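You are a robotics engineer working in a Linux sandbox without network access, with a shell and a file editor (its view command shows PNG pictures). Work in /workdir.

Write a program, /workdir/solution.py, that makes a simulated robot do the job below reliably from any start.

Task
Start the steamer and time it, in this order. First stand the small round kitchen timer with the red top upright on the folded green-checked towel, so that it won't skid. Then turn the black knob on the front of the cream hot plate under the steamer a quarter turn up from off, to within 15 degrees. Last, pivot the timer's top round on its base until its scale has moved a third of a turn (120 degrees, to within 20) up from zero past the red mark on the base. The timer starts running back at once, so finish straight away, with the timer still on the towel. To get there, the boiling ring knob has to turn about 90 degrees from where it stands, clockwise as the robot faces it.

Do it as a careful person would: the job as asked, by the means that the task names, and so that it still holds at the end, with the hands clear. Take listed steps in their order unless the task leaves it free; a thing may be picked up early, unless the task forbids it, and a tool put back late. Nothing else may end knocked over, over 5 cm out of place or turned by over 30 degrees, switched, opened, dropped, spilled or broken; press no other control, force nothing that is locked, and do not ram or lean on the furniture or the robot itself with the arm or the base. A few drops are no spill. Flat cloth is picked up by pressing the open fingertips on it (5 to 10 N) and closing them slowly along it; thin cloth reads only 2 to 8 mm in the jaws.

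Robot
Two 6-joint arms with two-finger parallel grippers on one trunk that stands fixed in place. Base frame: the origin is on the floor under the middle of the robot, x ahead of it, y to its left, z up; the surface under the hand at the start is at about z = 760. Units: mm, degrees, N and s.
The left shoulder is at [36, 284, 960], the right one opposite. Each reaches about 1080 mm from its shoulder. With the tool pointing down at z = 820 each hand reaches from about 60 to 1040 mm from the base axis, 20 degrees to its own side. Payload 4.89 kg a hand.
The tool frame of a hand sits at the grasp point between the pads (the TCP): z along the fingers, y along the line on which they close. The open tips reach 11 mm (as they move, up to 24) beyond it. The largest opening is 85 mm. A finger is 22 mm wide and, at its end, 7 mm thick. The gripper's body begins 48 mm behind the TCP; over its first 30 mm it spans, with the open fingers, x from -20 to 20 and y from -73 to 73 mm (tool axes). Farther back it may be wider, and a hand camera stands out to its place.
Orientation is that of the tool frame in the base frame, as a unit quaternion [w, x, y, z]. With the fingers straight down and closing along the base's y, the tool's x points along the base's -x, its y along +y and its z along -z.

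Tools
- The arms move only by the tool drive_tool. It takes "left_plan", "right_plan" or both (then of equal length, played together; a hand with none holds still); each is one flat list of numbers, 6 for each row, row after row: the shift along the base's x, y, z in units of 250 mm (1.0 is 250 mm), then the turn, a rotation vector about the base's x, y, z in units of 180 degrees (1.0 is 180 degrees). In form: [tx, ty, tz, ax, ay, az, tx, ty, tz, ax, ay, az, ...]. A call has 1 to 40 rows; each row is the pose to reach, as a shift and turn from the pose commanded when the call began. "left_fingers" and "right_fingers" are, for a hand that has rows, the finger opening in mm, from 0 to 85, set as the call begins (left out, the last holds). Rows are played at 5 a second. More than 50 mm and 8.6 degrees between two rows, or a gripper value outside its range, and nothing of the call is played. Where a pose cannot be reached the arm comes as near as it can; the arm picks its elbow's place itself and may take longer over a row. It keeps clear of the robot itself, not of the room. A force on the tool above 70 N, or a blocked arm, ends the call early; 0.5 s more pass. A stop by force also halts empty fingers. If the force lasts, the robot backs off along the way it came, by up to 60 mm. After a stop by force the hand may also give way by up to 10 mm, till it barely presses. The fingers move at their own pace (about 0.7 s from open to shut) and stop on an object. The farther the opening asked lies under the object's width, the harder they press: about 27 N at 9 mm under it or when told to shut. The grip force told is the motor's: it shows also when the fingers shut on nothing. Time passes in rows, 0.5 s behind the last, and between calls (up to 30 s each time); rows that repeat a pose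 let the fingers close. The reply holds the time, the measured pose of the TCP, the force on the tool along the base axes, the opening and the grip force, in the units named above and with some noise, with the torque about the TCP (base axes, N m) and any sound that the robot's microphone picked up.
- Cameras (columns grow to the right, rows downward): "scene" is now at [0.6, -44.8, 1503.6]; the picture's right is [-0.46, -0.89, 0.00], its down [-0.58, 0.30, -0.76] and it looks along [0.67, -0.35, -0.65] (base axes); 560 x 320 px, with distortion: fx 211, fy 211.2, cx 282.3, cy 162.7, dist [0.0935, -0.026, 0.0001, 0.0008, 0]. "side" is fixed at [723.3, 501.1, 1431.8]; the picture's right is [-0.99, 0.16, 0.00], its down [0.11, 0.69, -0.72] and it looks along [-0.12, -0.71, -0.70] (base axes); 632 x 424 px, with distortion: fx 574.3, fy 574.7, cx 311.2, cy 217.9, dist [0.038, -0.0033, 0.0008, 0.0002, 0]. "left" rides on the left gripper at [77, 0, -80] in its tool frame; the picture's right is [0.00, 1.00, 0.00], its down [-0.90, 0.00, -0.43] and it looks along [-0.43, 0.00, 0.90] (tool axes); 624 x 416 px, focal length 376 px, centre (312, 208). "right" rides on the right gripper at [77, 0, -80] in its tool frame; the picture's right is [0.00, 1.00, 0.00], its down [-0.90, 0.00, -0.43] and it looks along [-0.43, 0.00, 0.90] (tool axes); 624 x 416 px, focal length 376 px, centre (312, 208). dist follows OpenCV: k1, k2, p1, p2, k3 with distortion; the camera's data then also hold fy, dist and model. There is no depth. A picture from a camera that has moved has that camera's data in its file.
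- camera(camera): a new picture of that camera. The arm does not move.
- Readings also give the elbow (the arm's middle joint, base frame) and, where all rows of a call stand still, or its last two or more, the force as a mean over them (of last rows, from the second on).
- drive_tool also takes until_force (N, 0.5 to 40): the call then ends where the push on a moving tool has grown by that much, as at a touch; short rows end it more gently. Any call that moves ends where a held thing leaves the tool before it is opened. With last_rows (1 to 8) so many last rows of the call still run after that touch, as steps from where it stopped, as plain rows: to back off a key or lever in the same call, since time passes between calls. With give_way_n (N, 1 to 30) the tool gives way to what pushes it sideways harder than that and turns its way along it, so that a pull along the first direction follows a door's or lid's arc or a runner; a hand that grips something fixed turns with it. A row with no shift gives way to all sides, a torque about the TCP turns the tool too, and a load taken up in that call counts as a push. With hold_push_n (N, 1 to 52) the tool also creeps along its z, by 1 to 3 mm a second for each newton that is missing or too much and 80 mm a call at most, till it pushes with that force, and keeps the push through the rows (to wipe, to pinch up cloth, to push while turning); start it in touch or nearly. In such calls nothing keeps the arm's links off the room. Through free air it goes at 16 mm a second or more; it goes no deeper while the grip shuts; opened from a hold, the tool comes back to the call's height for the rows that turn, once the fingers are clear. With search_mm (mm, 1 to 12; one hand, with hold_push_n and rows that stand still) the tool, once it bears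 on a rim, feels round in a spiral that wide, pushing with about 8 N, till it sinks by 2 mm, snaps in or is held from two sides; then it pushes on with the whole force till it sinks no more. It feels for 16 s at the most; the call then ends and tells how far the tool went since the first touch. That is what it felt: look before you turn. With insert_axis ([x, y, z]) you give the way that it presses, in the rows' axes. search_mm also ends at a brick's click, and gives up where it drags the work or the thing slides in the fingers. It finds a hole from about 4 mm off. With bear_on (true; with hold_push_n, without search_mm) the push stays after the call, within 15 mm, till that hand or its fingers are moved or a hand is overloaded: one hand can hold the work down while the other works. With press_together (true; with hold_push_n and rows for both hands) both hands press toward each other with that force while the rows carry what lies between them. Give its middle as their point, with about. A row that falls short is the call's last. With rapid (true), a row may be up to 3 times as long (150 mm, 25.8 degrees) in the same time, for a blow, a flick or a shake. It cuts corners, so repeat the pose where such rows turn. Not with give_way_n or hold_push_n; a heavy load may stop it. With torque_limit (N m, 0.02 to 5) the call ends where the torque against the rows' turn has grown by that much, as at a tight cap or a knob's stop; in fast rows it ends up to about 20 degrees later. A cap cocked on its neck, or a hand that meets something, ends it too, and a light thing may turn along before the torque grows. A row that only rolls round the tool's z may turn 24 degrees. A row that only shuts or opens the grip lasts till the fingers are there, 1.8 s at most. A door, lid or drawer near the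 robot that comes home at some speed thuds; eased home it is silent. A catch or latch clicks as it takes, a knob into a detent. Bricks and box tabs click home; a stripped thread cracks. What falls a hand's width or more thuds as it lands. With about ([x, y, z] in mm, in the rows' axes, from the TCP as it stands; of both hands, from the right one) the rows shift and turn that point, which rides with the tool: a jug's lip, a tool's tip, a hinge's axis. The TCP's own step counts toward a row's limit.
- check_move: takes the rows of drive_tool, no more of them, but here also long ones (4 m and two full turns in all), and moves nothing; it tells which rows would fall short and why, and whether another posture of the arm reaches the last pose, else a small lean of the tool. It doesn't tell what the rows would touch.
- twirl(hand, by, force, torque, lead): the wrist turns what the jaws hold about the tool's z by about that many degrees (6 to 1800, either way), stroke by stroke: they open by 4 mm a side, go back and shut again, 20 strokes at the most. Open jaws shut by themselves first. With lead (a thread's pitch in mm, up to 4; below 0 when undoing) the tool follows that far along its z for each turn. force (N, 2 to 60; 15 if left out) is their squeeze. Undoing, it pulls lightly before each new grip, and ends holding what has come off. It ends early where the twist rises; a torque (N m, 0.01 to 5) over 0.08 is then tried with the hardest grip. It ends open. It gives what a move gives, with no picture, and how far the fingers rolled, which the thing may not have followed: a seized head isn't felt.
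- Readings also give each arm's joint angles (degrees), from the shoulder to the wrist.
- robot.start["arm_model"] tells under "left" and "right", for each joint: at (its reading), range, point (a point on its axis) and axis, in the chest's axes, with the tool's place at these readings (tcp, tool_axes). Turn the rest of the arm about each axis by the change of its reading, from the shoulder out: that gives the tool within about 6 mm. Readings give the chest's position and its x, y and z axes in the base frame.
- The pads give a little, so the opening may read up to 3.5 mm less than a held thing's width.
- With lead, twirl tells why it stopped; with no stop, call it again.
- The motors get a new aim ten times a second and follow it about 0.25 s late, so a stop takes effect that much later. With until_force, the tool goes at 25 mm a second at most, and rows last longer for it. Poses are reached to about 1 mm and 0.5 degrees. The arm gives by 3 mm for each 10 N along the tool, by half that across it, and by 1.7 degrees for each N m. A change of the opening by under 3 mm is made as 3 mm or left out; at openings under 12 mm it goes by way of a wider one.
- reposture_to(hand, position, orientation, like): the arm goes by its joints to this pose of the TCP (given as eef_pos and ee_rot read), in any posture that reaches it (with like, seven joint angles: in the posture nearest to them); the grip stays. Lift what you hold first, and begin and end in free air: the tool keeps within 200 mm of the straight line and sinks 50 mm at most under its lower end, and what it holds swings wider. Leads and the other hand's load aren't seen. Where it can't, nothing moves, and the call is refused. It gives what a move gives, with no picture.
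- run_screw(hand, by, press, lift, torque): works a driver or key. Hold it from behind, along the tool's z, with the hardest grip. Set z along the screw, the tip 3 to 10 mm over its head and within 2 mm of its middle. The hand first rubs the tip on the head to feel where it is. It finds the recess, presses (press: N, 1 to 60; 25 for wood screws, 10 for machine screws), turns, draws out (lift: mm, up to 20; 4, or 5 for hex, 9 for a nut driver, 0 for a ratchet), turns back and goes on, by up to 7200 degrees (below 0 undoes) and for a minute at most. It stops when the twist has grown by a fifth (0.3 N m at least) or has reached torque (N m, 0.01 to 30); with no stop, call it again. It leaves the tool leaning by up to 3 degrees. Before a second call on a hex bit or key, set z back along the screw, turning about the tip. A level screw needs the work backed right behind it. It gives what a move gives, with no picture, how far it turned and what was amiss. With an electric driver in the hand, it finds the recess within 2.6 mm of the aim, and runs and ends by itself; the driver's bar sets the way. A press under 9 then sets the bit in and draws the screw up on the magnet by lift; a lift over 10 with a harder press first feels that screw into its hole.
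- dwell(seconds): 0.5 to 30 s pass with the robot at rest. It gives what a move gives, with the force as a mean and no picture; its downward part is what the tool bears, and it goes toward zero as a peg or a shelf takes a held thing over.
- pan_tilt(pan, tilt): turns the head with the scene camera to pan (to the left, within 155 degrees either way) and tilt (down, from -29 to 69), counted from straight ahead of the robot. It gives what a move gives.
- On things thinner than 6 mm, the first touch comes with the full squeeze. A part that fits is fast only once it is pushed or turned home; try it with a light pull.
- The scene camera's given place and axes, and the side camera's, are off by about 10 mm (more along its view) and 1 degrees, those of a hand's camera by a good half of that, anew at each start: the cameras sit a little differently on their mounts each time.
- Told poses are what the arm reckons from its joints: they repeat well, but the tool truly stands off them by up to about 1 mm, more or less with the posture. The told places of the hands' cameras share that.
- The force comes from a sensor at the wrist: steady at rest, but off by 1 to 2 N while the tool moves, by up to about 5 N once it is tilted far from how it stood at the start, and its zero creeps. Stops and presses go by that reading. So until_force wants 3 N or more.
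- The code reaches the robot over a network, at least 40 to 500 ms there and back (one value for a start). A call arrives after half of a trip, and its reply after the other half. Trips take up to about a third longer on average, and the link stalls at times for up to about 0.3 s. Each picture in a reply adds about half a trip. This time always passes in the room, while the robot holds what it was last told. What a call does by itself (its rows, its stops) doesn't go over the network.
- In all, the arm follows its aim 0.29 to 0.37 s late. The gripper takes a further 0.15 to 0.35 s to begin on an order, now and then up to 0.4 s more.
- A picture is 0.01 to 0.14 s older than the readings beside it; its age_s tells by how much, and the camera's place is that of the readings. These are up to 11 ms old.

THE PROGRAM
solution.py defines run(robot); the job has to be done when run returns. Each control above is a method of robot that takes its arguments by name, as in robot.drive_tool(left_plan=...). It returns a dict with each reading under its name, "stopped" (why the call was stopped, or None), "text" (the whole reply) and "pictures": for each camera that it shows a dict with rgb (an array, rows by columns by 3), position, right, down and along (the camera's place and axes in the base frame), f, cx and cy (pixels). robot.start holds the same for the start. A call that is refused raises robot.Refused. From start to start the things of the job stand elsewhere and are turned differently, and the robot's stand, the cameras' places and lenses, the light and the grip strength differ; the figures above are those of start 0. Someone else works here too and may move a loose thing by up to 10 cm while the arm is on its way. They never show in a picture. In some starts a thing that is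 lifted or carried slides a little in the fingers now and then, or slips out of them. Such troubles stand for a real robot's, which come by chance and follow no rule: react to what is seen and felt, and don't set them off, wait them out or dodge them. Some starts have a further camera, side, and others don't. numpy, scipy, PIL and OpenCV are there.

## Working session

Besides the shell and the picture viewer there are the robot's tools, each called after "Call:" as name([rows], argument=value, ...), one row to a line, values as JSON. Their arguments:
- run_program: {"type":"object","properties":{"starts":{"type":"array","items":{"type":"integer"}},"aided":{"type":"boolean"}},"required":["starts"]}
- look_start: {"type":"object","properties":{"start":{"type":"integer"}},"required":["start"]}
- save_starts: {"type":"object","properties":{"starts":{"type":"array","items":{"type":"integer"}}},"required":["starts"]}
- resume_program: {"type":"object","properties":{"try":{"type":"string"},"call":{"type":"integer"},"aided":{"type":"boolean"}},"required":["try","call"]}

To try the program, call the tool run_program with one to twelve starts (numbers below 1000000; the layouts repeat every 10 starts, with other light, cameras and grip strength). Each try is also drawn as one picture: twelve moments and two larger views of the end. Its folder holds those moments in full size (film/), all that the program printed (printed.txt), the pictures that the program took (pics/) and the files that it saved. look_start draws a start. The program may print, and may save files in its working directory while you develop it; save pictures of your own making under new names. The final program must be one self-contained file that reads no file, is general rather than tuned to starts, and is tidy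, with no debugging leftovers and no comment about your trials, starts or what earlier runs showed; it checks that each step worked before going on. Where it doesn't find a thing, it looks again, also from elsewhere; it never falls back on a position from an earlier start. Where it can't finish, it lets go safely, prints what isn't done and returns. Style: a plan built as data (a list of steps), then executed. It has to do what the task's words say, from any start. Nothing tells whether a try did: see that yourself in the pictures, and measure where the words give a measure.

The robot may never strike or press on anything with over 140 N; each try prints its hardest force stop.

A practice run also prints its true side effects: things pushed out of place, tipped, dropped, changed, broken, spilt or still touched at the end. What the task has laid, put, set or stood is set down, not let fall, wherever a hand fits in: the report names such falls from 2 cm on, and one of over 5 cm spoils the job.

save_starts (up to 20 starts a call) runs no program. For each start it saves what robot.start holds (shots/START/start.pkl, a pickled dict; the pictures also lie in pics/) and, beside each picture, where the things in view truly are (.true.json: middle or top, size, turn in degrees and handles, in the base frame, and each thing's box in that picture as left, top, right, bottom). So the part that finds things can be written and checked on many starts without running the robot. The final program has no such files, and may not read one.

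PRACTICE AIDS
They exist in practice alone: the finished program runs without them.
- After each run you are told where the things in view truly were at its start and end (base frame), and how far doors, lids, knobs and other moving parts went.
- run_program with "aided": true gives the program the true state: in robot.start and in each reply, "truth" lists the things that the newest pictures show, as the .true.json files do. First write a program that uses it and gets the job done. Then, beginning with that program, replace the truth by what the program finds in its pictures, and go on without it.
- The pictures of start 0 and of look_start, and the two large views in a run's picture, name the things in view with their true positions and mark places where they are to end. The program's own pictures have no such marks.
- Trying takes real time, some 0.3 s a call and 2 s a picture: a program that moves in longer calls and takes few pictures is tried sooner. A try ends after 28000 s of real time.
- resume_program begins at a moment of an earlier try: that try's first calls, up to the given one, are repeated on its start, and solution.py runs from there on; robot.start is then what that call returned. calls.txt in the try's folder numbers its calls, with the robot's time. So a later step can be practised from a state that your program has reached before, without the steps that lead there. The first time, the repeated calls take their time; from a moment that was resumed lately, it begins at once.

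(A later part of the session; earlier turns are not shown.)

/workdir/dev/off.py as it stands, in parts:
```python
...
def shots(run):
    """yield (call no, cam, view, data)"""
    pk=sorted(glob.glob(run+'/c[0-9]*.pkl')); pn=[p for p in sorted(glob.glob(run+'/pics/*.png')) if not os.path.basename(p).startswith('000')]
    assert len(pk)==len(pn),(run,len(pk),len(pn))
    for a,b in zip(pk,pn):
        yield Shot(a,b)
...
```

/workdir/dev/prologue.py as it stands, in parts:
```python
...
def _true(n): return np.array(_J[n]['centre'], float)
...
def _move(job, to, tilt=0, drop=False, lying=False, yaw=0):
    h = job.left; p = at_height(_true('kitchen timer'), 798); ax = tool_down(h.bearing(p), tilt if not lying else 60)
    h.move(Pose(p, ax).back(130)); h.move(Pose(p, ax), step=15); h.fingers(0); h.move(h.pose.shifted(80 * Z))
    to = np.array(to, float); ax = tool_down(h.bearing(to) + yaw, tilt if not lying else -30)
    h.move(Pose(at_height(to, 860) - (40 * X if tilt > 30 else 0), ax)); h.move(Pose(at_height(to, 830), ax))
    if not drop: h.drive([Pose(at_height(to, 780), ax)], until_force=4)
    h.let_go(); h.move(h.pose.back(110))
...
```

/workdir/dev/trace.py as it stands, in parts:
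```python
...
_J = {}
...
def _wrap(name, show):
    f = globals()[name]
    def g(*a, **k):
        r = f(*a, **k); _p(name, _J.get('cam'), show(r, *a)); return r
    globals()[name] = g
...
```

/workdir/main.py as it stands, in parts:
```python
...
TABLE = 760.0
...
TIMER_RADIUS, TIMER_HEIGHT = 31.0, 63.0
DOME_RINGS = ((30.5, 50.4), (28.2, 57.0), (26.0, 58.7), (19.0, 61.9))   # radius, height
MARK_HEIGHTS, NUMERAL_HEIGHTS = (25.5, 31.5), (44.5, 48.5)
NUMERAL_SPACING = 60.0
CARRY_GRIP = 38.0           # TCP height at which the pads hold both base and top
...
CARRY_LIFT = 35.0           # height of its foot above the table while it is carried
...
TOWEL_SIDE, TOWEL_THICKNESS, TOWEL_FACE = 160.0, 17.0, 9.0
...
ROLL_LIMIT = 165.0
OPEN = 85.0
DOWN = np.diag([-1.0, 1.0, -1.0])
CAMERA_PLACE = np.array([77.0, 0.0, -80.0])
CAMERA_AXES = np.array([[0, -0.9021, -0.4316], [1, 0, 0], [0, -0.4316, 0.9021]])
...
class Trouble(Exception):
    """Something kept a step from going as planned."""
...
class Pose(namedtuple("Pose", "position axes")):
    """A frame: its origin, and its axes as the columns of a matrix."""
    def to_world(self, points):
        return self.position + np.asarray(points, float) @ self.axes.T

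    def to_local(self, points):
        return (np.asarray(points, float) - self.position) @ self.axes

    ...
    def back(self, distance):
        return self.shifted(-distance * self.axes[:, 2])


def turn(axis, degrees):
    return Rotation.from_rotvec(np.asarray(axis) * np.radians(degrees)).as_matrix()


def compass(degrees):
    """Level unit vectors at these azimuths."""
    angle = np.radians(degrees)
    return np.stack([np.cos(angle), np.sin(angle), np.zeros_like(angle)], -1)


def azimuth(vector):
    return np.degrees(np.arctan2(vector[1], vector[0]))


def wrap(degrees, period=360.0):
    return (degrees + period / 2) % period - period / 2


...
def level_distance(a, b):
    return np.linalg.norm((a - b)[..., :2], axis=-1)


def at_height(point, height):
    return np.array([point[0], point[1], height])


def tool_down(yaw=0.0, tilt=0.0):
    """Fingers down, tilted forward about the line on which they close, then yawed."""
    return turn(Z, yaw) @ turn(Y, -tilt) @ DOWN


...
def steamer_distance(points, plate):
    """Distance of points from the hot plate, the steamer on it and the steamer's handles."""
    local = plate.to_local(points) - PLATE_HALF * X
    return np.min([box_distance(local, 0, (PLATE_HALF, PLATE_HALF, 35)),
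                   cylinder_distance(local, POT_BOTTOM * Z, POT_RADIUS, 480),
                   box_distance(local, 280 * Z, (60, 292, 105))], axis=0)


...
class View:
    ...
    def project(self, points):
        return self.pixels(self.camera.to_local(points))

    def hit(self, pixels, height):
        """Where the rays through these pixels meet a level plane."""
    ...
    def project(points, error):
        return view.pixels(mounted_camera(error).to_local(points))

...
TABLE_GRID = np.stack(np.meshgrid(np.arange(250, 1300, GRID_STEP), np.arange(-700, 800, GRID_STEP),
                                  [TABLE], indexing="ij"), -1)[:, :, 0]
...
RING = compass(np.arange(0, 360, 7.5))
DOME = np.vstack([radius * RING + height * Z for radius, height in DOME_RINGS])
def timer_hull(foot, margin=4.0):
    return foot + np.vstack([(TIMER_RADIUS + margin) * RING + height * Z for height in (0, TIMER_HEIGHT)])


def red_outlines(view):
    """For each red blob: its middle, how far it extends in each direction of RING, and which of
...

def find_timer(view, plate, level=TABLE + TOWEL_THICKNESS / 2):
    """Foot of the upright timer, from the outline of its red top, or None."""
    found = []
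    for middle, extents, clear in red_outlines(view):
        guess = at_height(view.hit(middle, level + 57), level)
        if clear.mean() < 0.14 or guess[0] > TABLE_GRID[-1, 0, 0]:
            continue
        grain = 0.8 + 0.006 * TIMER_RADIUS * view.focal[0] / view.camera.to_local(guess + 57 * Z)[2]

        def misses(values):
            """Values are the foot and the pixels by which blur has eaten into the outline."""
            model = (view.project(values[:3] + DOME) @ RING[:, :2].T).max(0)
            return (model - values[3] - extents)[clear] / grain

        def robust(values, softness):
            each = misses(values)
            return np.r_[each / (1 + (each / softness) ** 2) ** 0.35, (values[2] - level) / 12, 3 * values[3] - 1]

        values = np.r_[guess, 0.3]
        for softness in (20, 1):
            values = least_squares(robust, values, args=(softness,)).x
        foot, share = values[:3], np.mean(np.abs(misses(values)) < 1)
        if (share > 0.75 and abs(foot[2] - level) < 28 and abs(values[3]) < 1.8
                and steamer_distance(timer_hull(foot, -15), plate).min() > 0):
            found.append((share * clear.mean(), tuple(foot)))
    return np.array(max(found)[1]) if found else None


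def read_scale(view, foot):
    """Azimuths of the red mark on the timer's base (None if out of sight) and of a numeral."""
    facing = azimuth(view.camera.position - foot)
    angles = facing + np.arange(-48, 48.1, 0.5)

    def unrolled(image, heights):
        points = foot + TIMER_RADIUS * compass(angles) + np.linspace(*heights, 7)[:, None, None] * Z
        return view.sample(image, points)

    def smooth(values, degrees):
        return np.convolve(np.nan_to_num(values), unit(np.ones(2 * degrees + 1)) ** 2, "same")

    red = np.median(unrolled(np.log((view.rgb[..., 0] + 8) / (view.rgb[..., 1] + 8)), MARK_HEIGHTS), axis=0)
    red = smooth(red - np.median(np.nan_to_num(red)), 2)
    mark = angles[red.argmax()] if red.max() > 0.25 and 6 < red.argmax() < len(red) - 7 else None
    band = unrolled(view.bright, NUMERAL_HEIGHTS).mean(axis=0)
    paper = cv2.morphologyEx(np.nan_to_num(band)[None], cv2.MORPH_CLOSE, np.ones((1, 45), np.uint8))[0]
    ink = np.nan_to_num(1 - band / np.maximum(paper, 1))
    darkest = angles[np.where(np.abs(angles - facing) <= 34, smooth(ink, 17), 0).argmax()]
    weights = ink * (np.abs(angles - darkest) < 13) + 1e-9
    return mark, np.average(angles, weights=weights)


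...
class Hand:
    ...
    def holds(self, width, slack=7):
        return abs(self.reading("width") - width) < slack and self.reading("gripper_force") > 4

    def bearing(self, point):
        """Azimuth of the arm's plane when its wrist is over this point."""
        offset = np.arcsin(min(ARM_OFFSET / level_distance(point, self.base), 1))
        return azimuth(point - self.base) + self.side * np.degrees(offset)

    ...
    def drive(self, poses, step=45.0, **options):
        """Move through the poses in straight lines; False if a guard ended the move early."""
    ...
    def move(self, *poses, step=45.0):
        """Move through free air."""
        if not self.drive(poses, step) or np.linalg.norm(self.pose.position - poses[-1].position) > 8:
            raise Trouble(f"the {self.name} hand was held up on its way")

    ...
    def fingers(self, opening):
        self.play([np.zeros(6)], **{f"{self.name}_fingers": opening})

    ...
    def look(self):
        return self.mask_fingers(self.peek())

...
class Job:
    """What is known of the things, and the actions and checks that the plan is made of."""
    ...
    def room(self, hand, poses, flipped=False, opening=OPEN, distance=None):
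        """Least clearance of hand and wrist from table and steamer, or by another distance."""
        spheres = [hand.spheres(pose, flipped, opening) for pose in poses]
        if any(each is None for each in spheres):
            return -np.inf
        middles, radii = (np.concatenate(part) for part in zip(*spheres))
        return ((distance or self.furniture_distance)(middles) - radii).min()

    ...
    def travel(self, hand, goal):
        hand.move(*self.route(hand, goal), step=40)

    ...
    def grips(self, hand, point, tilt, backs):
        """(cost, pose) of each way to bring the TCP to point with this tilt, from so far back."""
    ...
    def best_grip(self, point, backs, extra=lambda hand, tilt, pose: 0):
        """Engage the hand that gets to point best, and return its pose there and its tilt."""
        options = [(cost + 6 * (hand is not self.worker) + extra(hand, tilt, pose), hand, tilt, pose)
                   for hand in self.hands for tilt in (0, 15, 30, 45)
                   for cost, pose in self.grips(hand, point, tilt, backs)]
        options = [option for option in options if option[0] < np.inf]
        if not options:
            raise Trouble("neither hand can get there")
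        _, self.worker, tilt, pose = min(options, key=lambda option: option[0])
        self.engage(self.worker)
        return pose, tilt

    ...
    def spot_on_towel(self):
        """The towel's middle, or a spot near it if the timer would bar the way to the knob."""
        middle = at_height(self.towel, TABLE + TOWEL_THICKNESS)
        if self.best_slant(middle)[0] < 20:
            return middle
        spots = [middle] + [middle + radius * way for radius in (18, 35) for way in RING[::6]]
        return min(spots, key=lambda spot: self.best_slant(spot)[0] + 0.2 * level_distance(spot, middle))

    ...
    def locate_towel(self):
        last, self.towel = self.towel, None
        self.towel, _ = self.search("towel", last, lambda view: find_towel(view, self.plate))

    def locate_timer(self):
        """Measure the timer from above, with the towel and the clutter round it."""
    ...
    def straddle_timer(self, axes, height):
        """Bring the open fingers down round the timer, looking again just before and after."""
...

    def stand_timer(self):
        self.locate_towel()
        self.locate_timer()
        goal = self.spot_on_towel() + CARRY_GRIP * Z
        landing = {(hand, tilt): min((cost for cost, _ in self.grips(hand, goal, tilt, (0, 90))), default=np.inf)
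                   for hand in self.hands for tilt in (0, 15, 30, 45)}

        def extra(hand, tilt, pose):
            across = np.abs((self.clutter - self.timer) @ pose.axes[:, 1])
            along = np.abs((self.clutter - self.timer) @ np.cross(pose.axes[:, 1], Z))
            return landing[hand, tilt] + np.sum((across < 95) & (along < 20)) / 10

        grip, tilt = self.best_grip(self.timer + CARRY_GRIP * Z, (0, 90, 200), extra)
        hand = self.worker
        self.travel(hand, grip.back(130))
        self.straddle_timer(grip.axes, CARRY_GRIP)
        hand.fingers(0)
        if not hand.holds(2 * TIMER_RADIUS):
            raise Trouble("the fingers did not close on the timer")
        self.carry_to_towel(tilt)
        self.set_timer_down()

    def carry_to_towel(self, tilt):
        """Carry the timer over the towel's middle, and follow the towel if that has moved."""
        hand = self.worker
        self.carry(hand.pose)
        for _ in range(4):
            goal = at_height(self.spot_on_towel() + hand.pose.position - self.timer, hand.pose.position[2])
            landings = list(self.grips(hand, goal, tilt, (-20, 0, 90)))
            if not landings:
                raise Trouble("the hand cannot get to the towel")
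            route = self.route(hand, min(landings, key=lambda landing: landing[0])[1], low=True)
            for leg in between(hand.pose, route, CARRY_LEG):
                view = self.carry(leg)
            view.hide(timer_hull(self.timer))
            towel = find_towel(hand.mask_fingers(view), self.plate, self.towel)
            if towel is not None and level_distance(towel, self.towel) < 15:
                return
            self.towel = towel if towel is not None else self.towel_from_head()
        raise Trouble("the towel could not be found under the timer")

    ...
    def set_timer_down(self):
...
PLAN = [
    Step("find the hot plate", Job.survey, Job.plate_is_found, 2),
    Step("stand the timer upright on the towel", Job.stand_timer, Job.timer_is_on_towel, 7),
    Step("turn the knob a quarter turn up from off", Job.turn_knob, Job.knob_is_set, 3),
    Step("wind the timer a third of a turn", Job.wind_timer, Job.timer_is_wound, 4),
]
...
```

View /workdir/m.png

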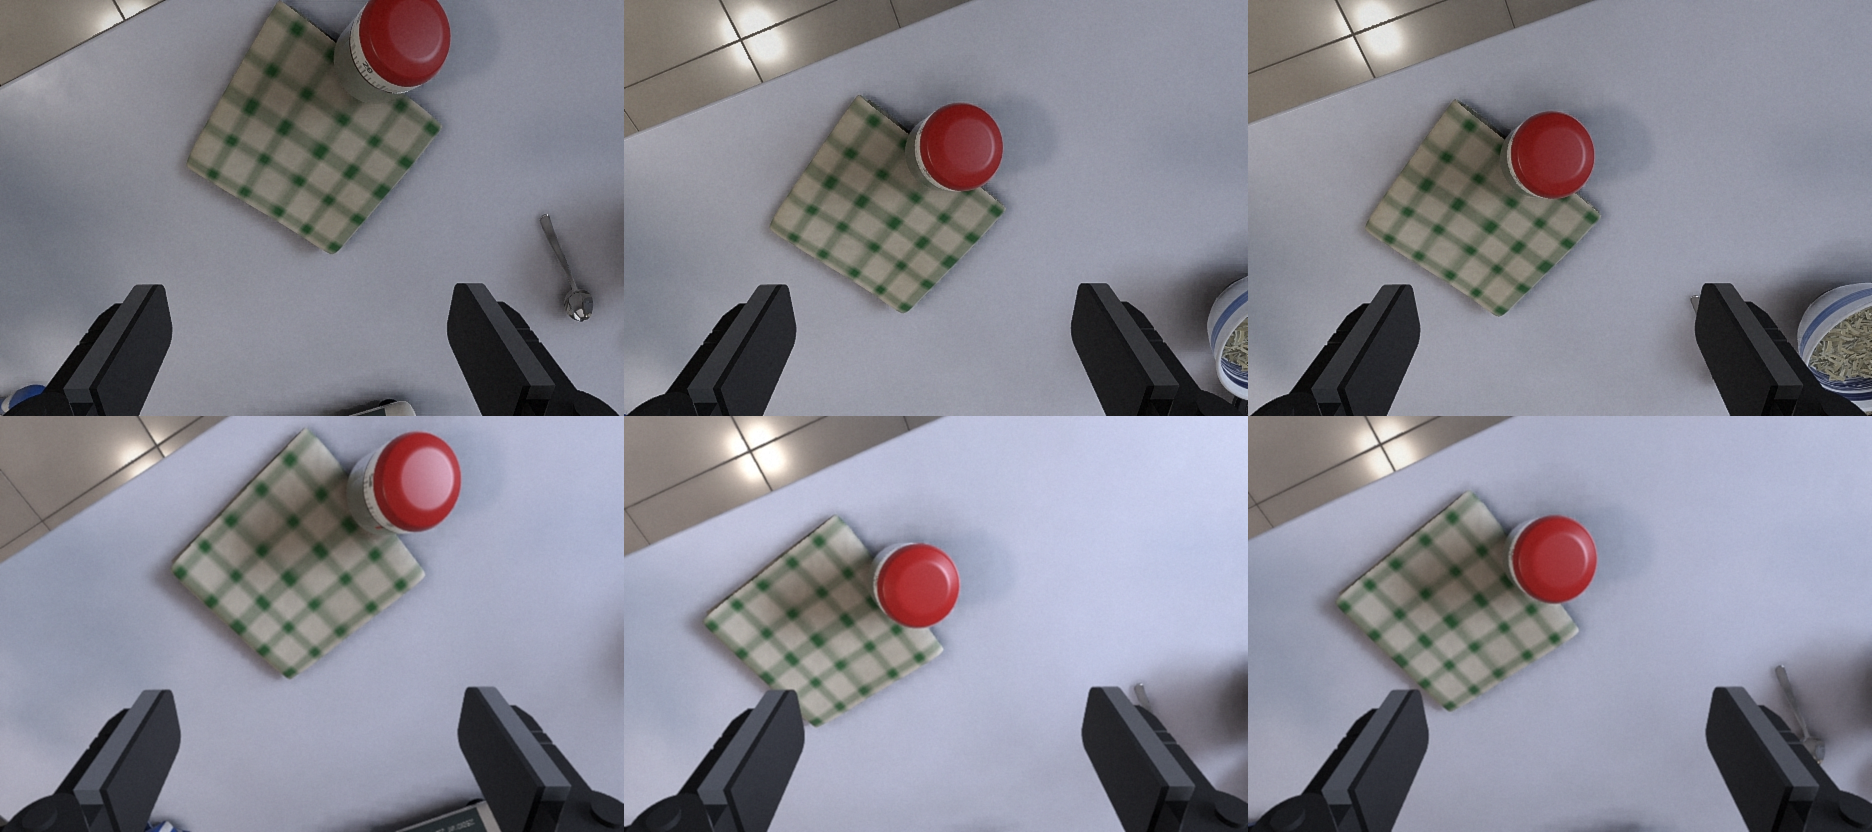

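```bash
cd /workdir && python - <<'E'
s=open('main.py').read()
a=s.index('def find_timer(view, plate'); b=s.index('def read_scale(view, foot)')
new='''def dome_gauge(view, extents, clear, top):
    """A function that tells by how much the red top of a timer near top would miss an outline,
    given the timer's pose and the pixels by which blur has eaten into the outline."""
    grain = 0.8 + 0.006 * TIMER_RADIUS * view.focal[0] / view.camera.to_local(top)[2]

    def misses(timer, blur):
        model = (view.project(timer.to_world(DOME)) @ RING[:, :2].T).max(0)
        return (model - blur - extents)[clear] / grain

    return misses


def fit_robustly(misses, doubts, values):
    """Values that leave few misses and small doubts, and the share of the misses that are slight."""
    def costs(trial, softness):
        each = misses(trial)
        return np.r_[each / (1 + (each / softness) ** 2) ** 0.35, doubts(trial)]

    for softness in (20, 1):
        fit = least_squares(costs, values, args=(softness,))
        values = fit.x
    return fit.cost, values, np.mean(np.abs(misses(values)) < 1)


def find_timer(view, plate, level=TABLE + TOWEL_THICKNESS / 2):
    """Foot of the upright timer, from the outline of its red top, or None."""
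    found = []
    for middle, extents, clear in red_outlines(view):
        top = view.hit(middle, level + DOME_MIDDLE)
        if clear.mean() < 0.14 or top[0] > TABLE_GRID[-1, 0, 0]:
            continue
        gauge = dome_gauge(view, extents, clear, top)
        _, values, share = fit_robustly(lambda trial: gauge(Pose(trial[:3], np.eye(3)), trial[3]),
                                        lambda trial: ((trial[2] - level) / 12, 3 * trial[3] - 1),
                                        np.r_[top[:2], level, 0.3])
        foot, blur = values[:3], values[3]
        if (share > 0.75 and abs(foot[2] - level) < 28 and abs(blur) < 1.8
                and steamer_distance(timer_hull(foot, -15), plate).min() > 0):
            found.append((share * clear.mean(), tuple(foot)))
    return np.array(max(found)[1]) if found else None


def find_tipped_timer(views, near):
    """Pose of the timer's foot however it leans or lies, from its red top in several views, or None."""
    gauges = []
    for view in views:
        blobs = [(view.hit(middle, TABLE + 45), *outline) for middle, *outline in red_outlines(view)]
        if blobs:
            top, extents, clear = min(blobs, key=lambda blob: level_distance(blob[0], near))
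            gauges.append(dome_gauge(view, extents, clear, top))
    if len(gauges) < 2:
        return None

    def pose(values):
        axes = turn(np.r_[values[3:5], 0], 1)
        return Pose(values[:3], axes).back(DOME_MIDDLE)

    fits = [fit_robustly(lambda trial: np.concatenate([gauge(pose(trial), trial[5]) for gauge in gauges]),
                         lambda trial: ((trial[2] - top[2]) / 30, 3 * trial[5] - 1),
                         np.r_[top, lean * way[:2], 0.3]) for lean in (25, 85) for way in RING[::12]]
    _, values, share = min(fits, key=lambda fit: fit[0])
    return pose(values) if share > 0.75 and 20 < values[2] - TABLE < 90 else None


'''
s=s[:a]+new+s[b:]
s=s.replace('''MARK_HEIGHTS, NUMERAL''','''DOME_MIDDLE = 57.0
MARK_HEIGHTS, NUMERAL''',1)

a=s.index('    def stand_timer(self):'); b=s.index('    def carry_to_towel(self')
new='''    def stand_timer(self):
        self.locate_towel()
        tipped = None if self.timer is None else self.measure_lean()
        tilt = self.pick_up_timer() if tipped is None else self.pick_up_tipped_timer(tipped)
        self.carry_to_towel(tilt)
        self.set_timer_down()

    def landing_cost(self, hand, tilt):
        goal = self.spot_on_towel() + CARRY_GRIP * Z
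        return min((cost for cost, _ in self.grips(hand, goal, tilt, (0, 90))), default=np.inf)

    def pick_up_timer(self):
        """Take the standing timer with the fingers clear of the clutter; return the hand's tilt."""
        self.locate_timer()
        landing = {(hand, tilt): self.landing_cost(hand, tilt) for hand in self.hands for tilt in TILTS}

        def extra(hand, tilt, pose):
            across = np.abs((self.clutter - self.timer) @ pose.axes[:, 1])
            along = np.abs((self.clutter - self.timer) @ np.cross(pose.axes[:, 1], Z))
            return landing[hand, tilt] + np.sum((across < 95) & (along < 20)) / 10

        grip, tilt = self.best_grip(self.timer + CARRY_GRIP * Z, (0, 90, 200), extra)
        self.travel(self.worker, grip.back(130))
        self.straddle_timer(grip.axes, CARRY_GRIP)
        self.grasp_timer()
        return tilt

    def grasp_timer(self):
        self.worker.fingers(0)
        if not self.worker.holds(2 * TIMER_RADIUS):
            raise Trouble("the fingers did not close on the timer")

    def measure_lean(self):
        """Look from three sides at where the timer last was: its pose if it has tipped, else None."""
        point = at_height(self.timer, TABLE + CARRY_GRIP)
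        _, tilt = self.best_grip(point, [170])
        hovers = [pose.back(170) for _, pose in self.grips(self.worker, point, tilt, [170])]
        views = []
        for hover in (hovers[0], hovers[len(hovers) // 2], hovers[-1]):
            self.travel(self.worker, hover)
            views.append(self.worker.look())
        timer = find_tipped_timer(views, point)
        return timer if timer is not None and timer.axes[2, 2] < np.cos(np.radians(10)) else None

    def pick_up_tipped_timer(self, timer):
        """Take the timer across the way it leans and swing it upright; return the hand's tilt."""
        hand, point = self.worker, timer.to_world(CARRY_GRIP * Z)
        lifted = at_height(point, TABLE + CARRY_LIFT + CARRY_GRIP + 15)
        options = []
        for yaw, tilt in product(azimuth(timer.axes[:, 2]) + np.array([0, 180]), range(-60, 61, 10)):
            upright = Pose(lifted, tool_down(yaw, tilt))
            grip = Pose(point, timer.axes @ upright.axes)
            roll = abs(wrap(yaw - hand.bearing(point)))
            if roll < 125 and self.room(hand, [grip, grip.back(130), upright]) > 3:
                slant = abs(tilt) + np.degrees(np.arccos(-grip.axes[2, 2])) ** 2 / 45
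                options.append((slant / 12 + roll / 60 + self.landing_cost(hand, tilt), tilt, grip, upright))
        if not options:
            raise Trouble("there is no room to take the tipped timer")
        _, tilt, grip, upright = min(options, key=lambda option: option[0])
        self.timer = point - CARRY_GRIP * Z
        self.travel(hand, grip.back(130))
        if not hand.drive([grip.back(70), grip], step=20, until_force=5):
            raise Trouble("the fingers met something beside the timer")
        self.grasp_timer()
        hand.move(Pose(lifted, grip.axes), upright, step=20)
        self.timer = lifted - CARRY_GRIP * Z
        return tilt

'''
s=s[:a]+new+s[b:]
s=s.replace("for hand in self.hands for tilt in (0, 15, 30, 45)\n","for hand in self.hands for tilt in TILTS\n")
s=s.replace("OPEN = 85.0\n","OPEN = 85.0\nTILTS = (0, 15, 30, 45)     # of the fingers from straight down, to get under the steamer's rim\n")
s=s.replace('''            hand.fingers(0)
            if not hand.holds(2 * TIMER_RADIUS):
                raise Trouble("the fingers did not close on the timer's top")
''','''            self.grasp_timer()
''')
open('main.py','w').write(s)
E
cat > dev/scen2.py <<'E'
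def _edge(j, d, k=0, along=0):
    """place d mm outside the towel's edge that faces the timer (k quarter turns further)"""
    t = _true('folded tea towel'); yaw = _J['folded tea towel']['yaw']
    a = azimuth(_true('kitchen timer') - t); a = a + wrap(yaw - a, 90) + 90 * k
    return t + (80 + d) * compass(a) + along * compass(a + 90)
_st = Job.stand_timer
def _st2(self):
    if not _J.get('once'):
        _J['once'] = 1; self.timer = np.array(_J['where'], float); self.timer[2] = 790
    return _st(self)
Job.stand_timer = _st2
def _go(j, to, **k):
    _J['where'] = to; _move(j, to, **k)
PLAN[2:] = []
_wrap('find_tipped_timer', lambda r, *a: (r and (r.to_world(17 * Z), r.axes[:, 2] * 31, round(float(np.degrees(np.arccos(r.axes[2, 2]))))), _true('kitchen timer'), _true('dial') - _true('kitchen timer'), _J['kitchen timer'].get('tilt')))
SCENARIOS = {
 0: lambda j: _go(j, _edge(j, 2), drop=True),
 1: lambda j: _go(j, _edge(j, 4, 0, 30), drop=True),
 2: lambda j: _go(j, _edge(j, 24), drop=True),
 3: lambda j: _go(j, _edge(j, 6), drop=True),
 4: lambda j: _go(j, _edge(j, 8, 0, 84), drop=True),
 5: lambda j: _go(j, _edge(j, 10), drop=True, tilt=30),
 6: lambda j: _go(j, _edge(j, 60), lying=True),
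 7: lambda j: _go(j, _edge(j, -60), lying=True, yaw=40),
 8: lambda j: _go(j, _edge(j, 12, -1), drop=True, tilt=15),
 9: lambda j: _go(j, _edge(j, 50), lying=True, yaw=-60),
}
E
cat main.py dev/trace.py dev/prologue.py dev/scen2.py > solution.py; python - <<'E'
import sys; sys.path.insert(0,'/workdir/dev')
from off import *
import time
for run,ns in (('runs/014_start133',(34,36,23)),('runs/014_start136',(30,38,40))):
    S=[s for s in shots(run) if s.n in ns]
    t=time.time(); r=find_tipped_timer([s.view() for s in S],S[-1].foot()); T=S[-1].truth
    print(time.time()-t, r and (r.to_world(17*Z), r.axes[:,2]*31), T['kitchen timer'], T['dial']['centre'])
E
```

```text
0.5782325267791748 (array([572.4, 106.9, 787.3]), array([-8.2, 11.8, 27.4])) {'name': 'kitchen timer', 'centre': [571.0, 107.0, 788.0], 'size': [62.0, 62.0, 34.0], 'yaw': -108.0, 'tilt': 27, 'foot_top_z': [753.0, 824.0]} [564.0, 119.0, 815.0]
0.5708591938018799 (array([627.1,  40.2, 788.4]), array([-3. , 10. , 29.2])) {'name': 'kitchen timer', 'centre': [627.0, 39.0, 786.0], 'size': [62.0, 62.0, 34.0], 'yaw': 29.0, 'tilt': 21, 'foot_top_z': [756.0, 816.0]} [624.0, 49.0, 815.0]
```

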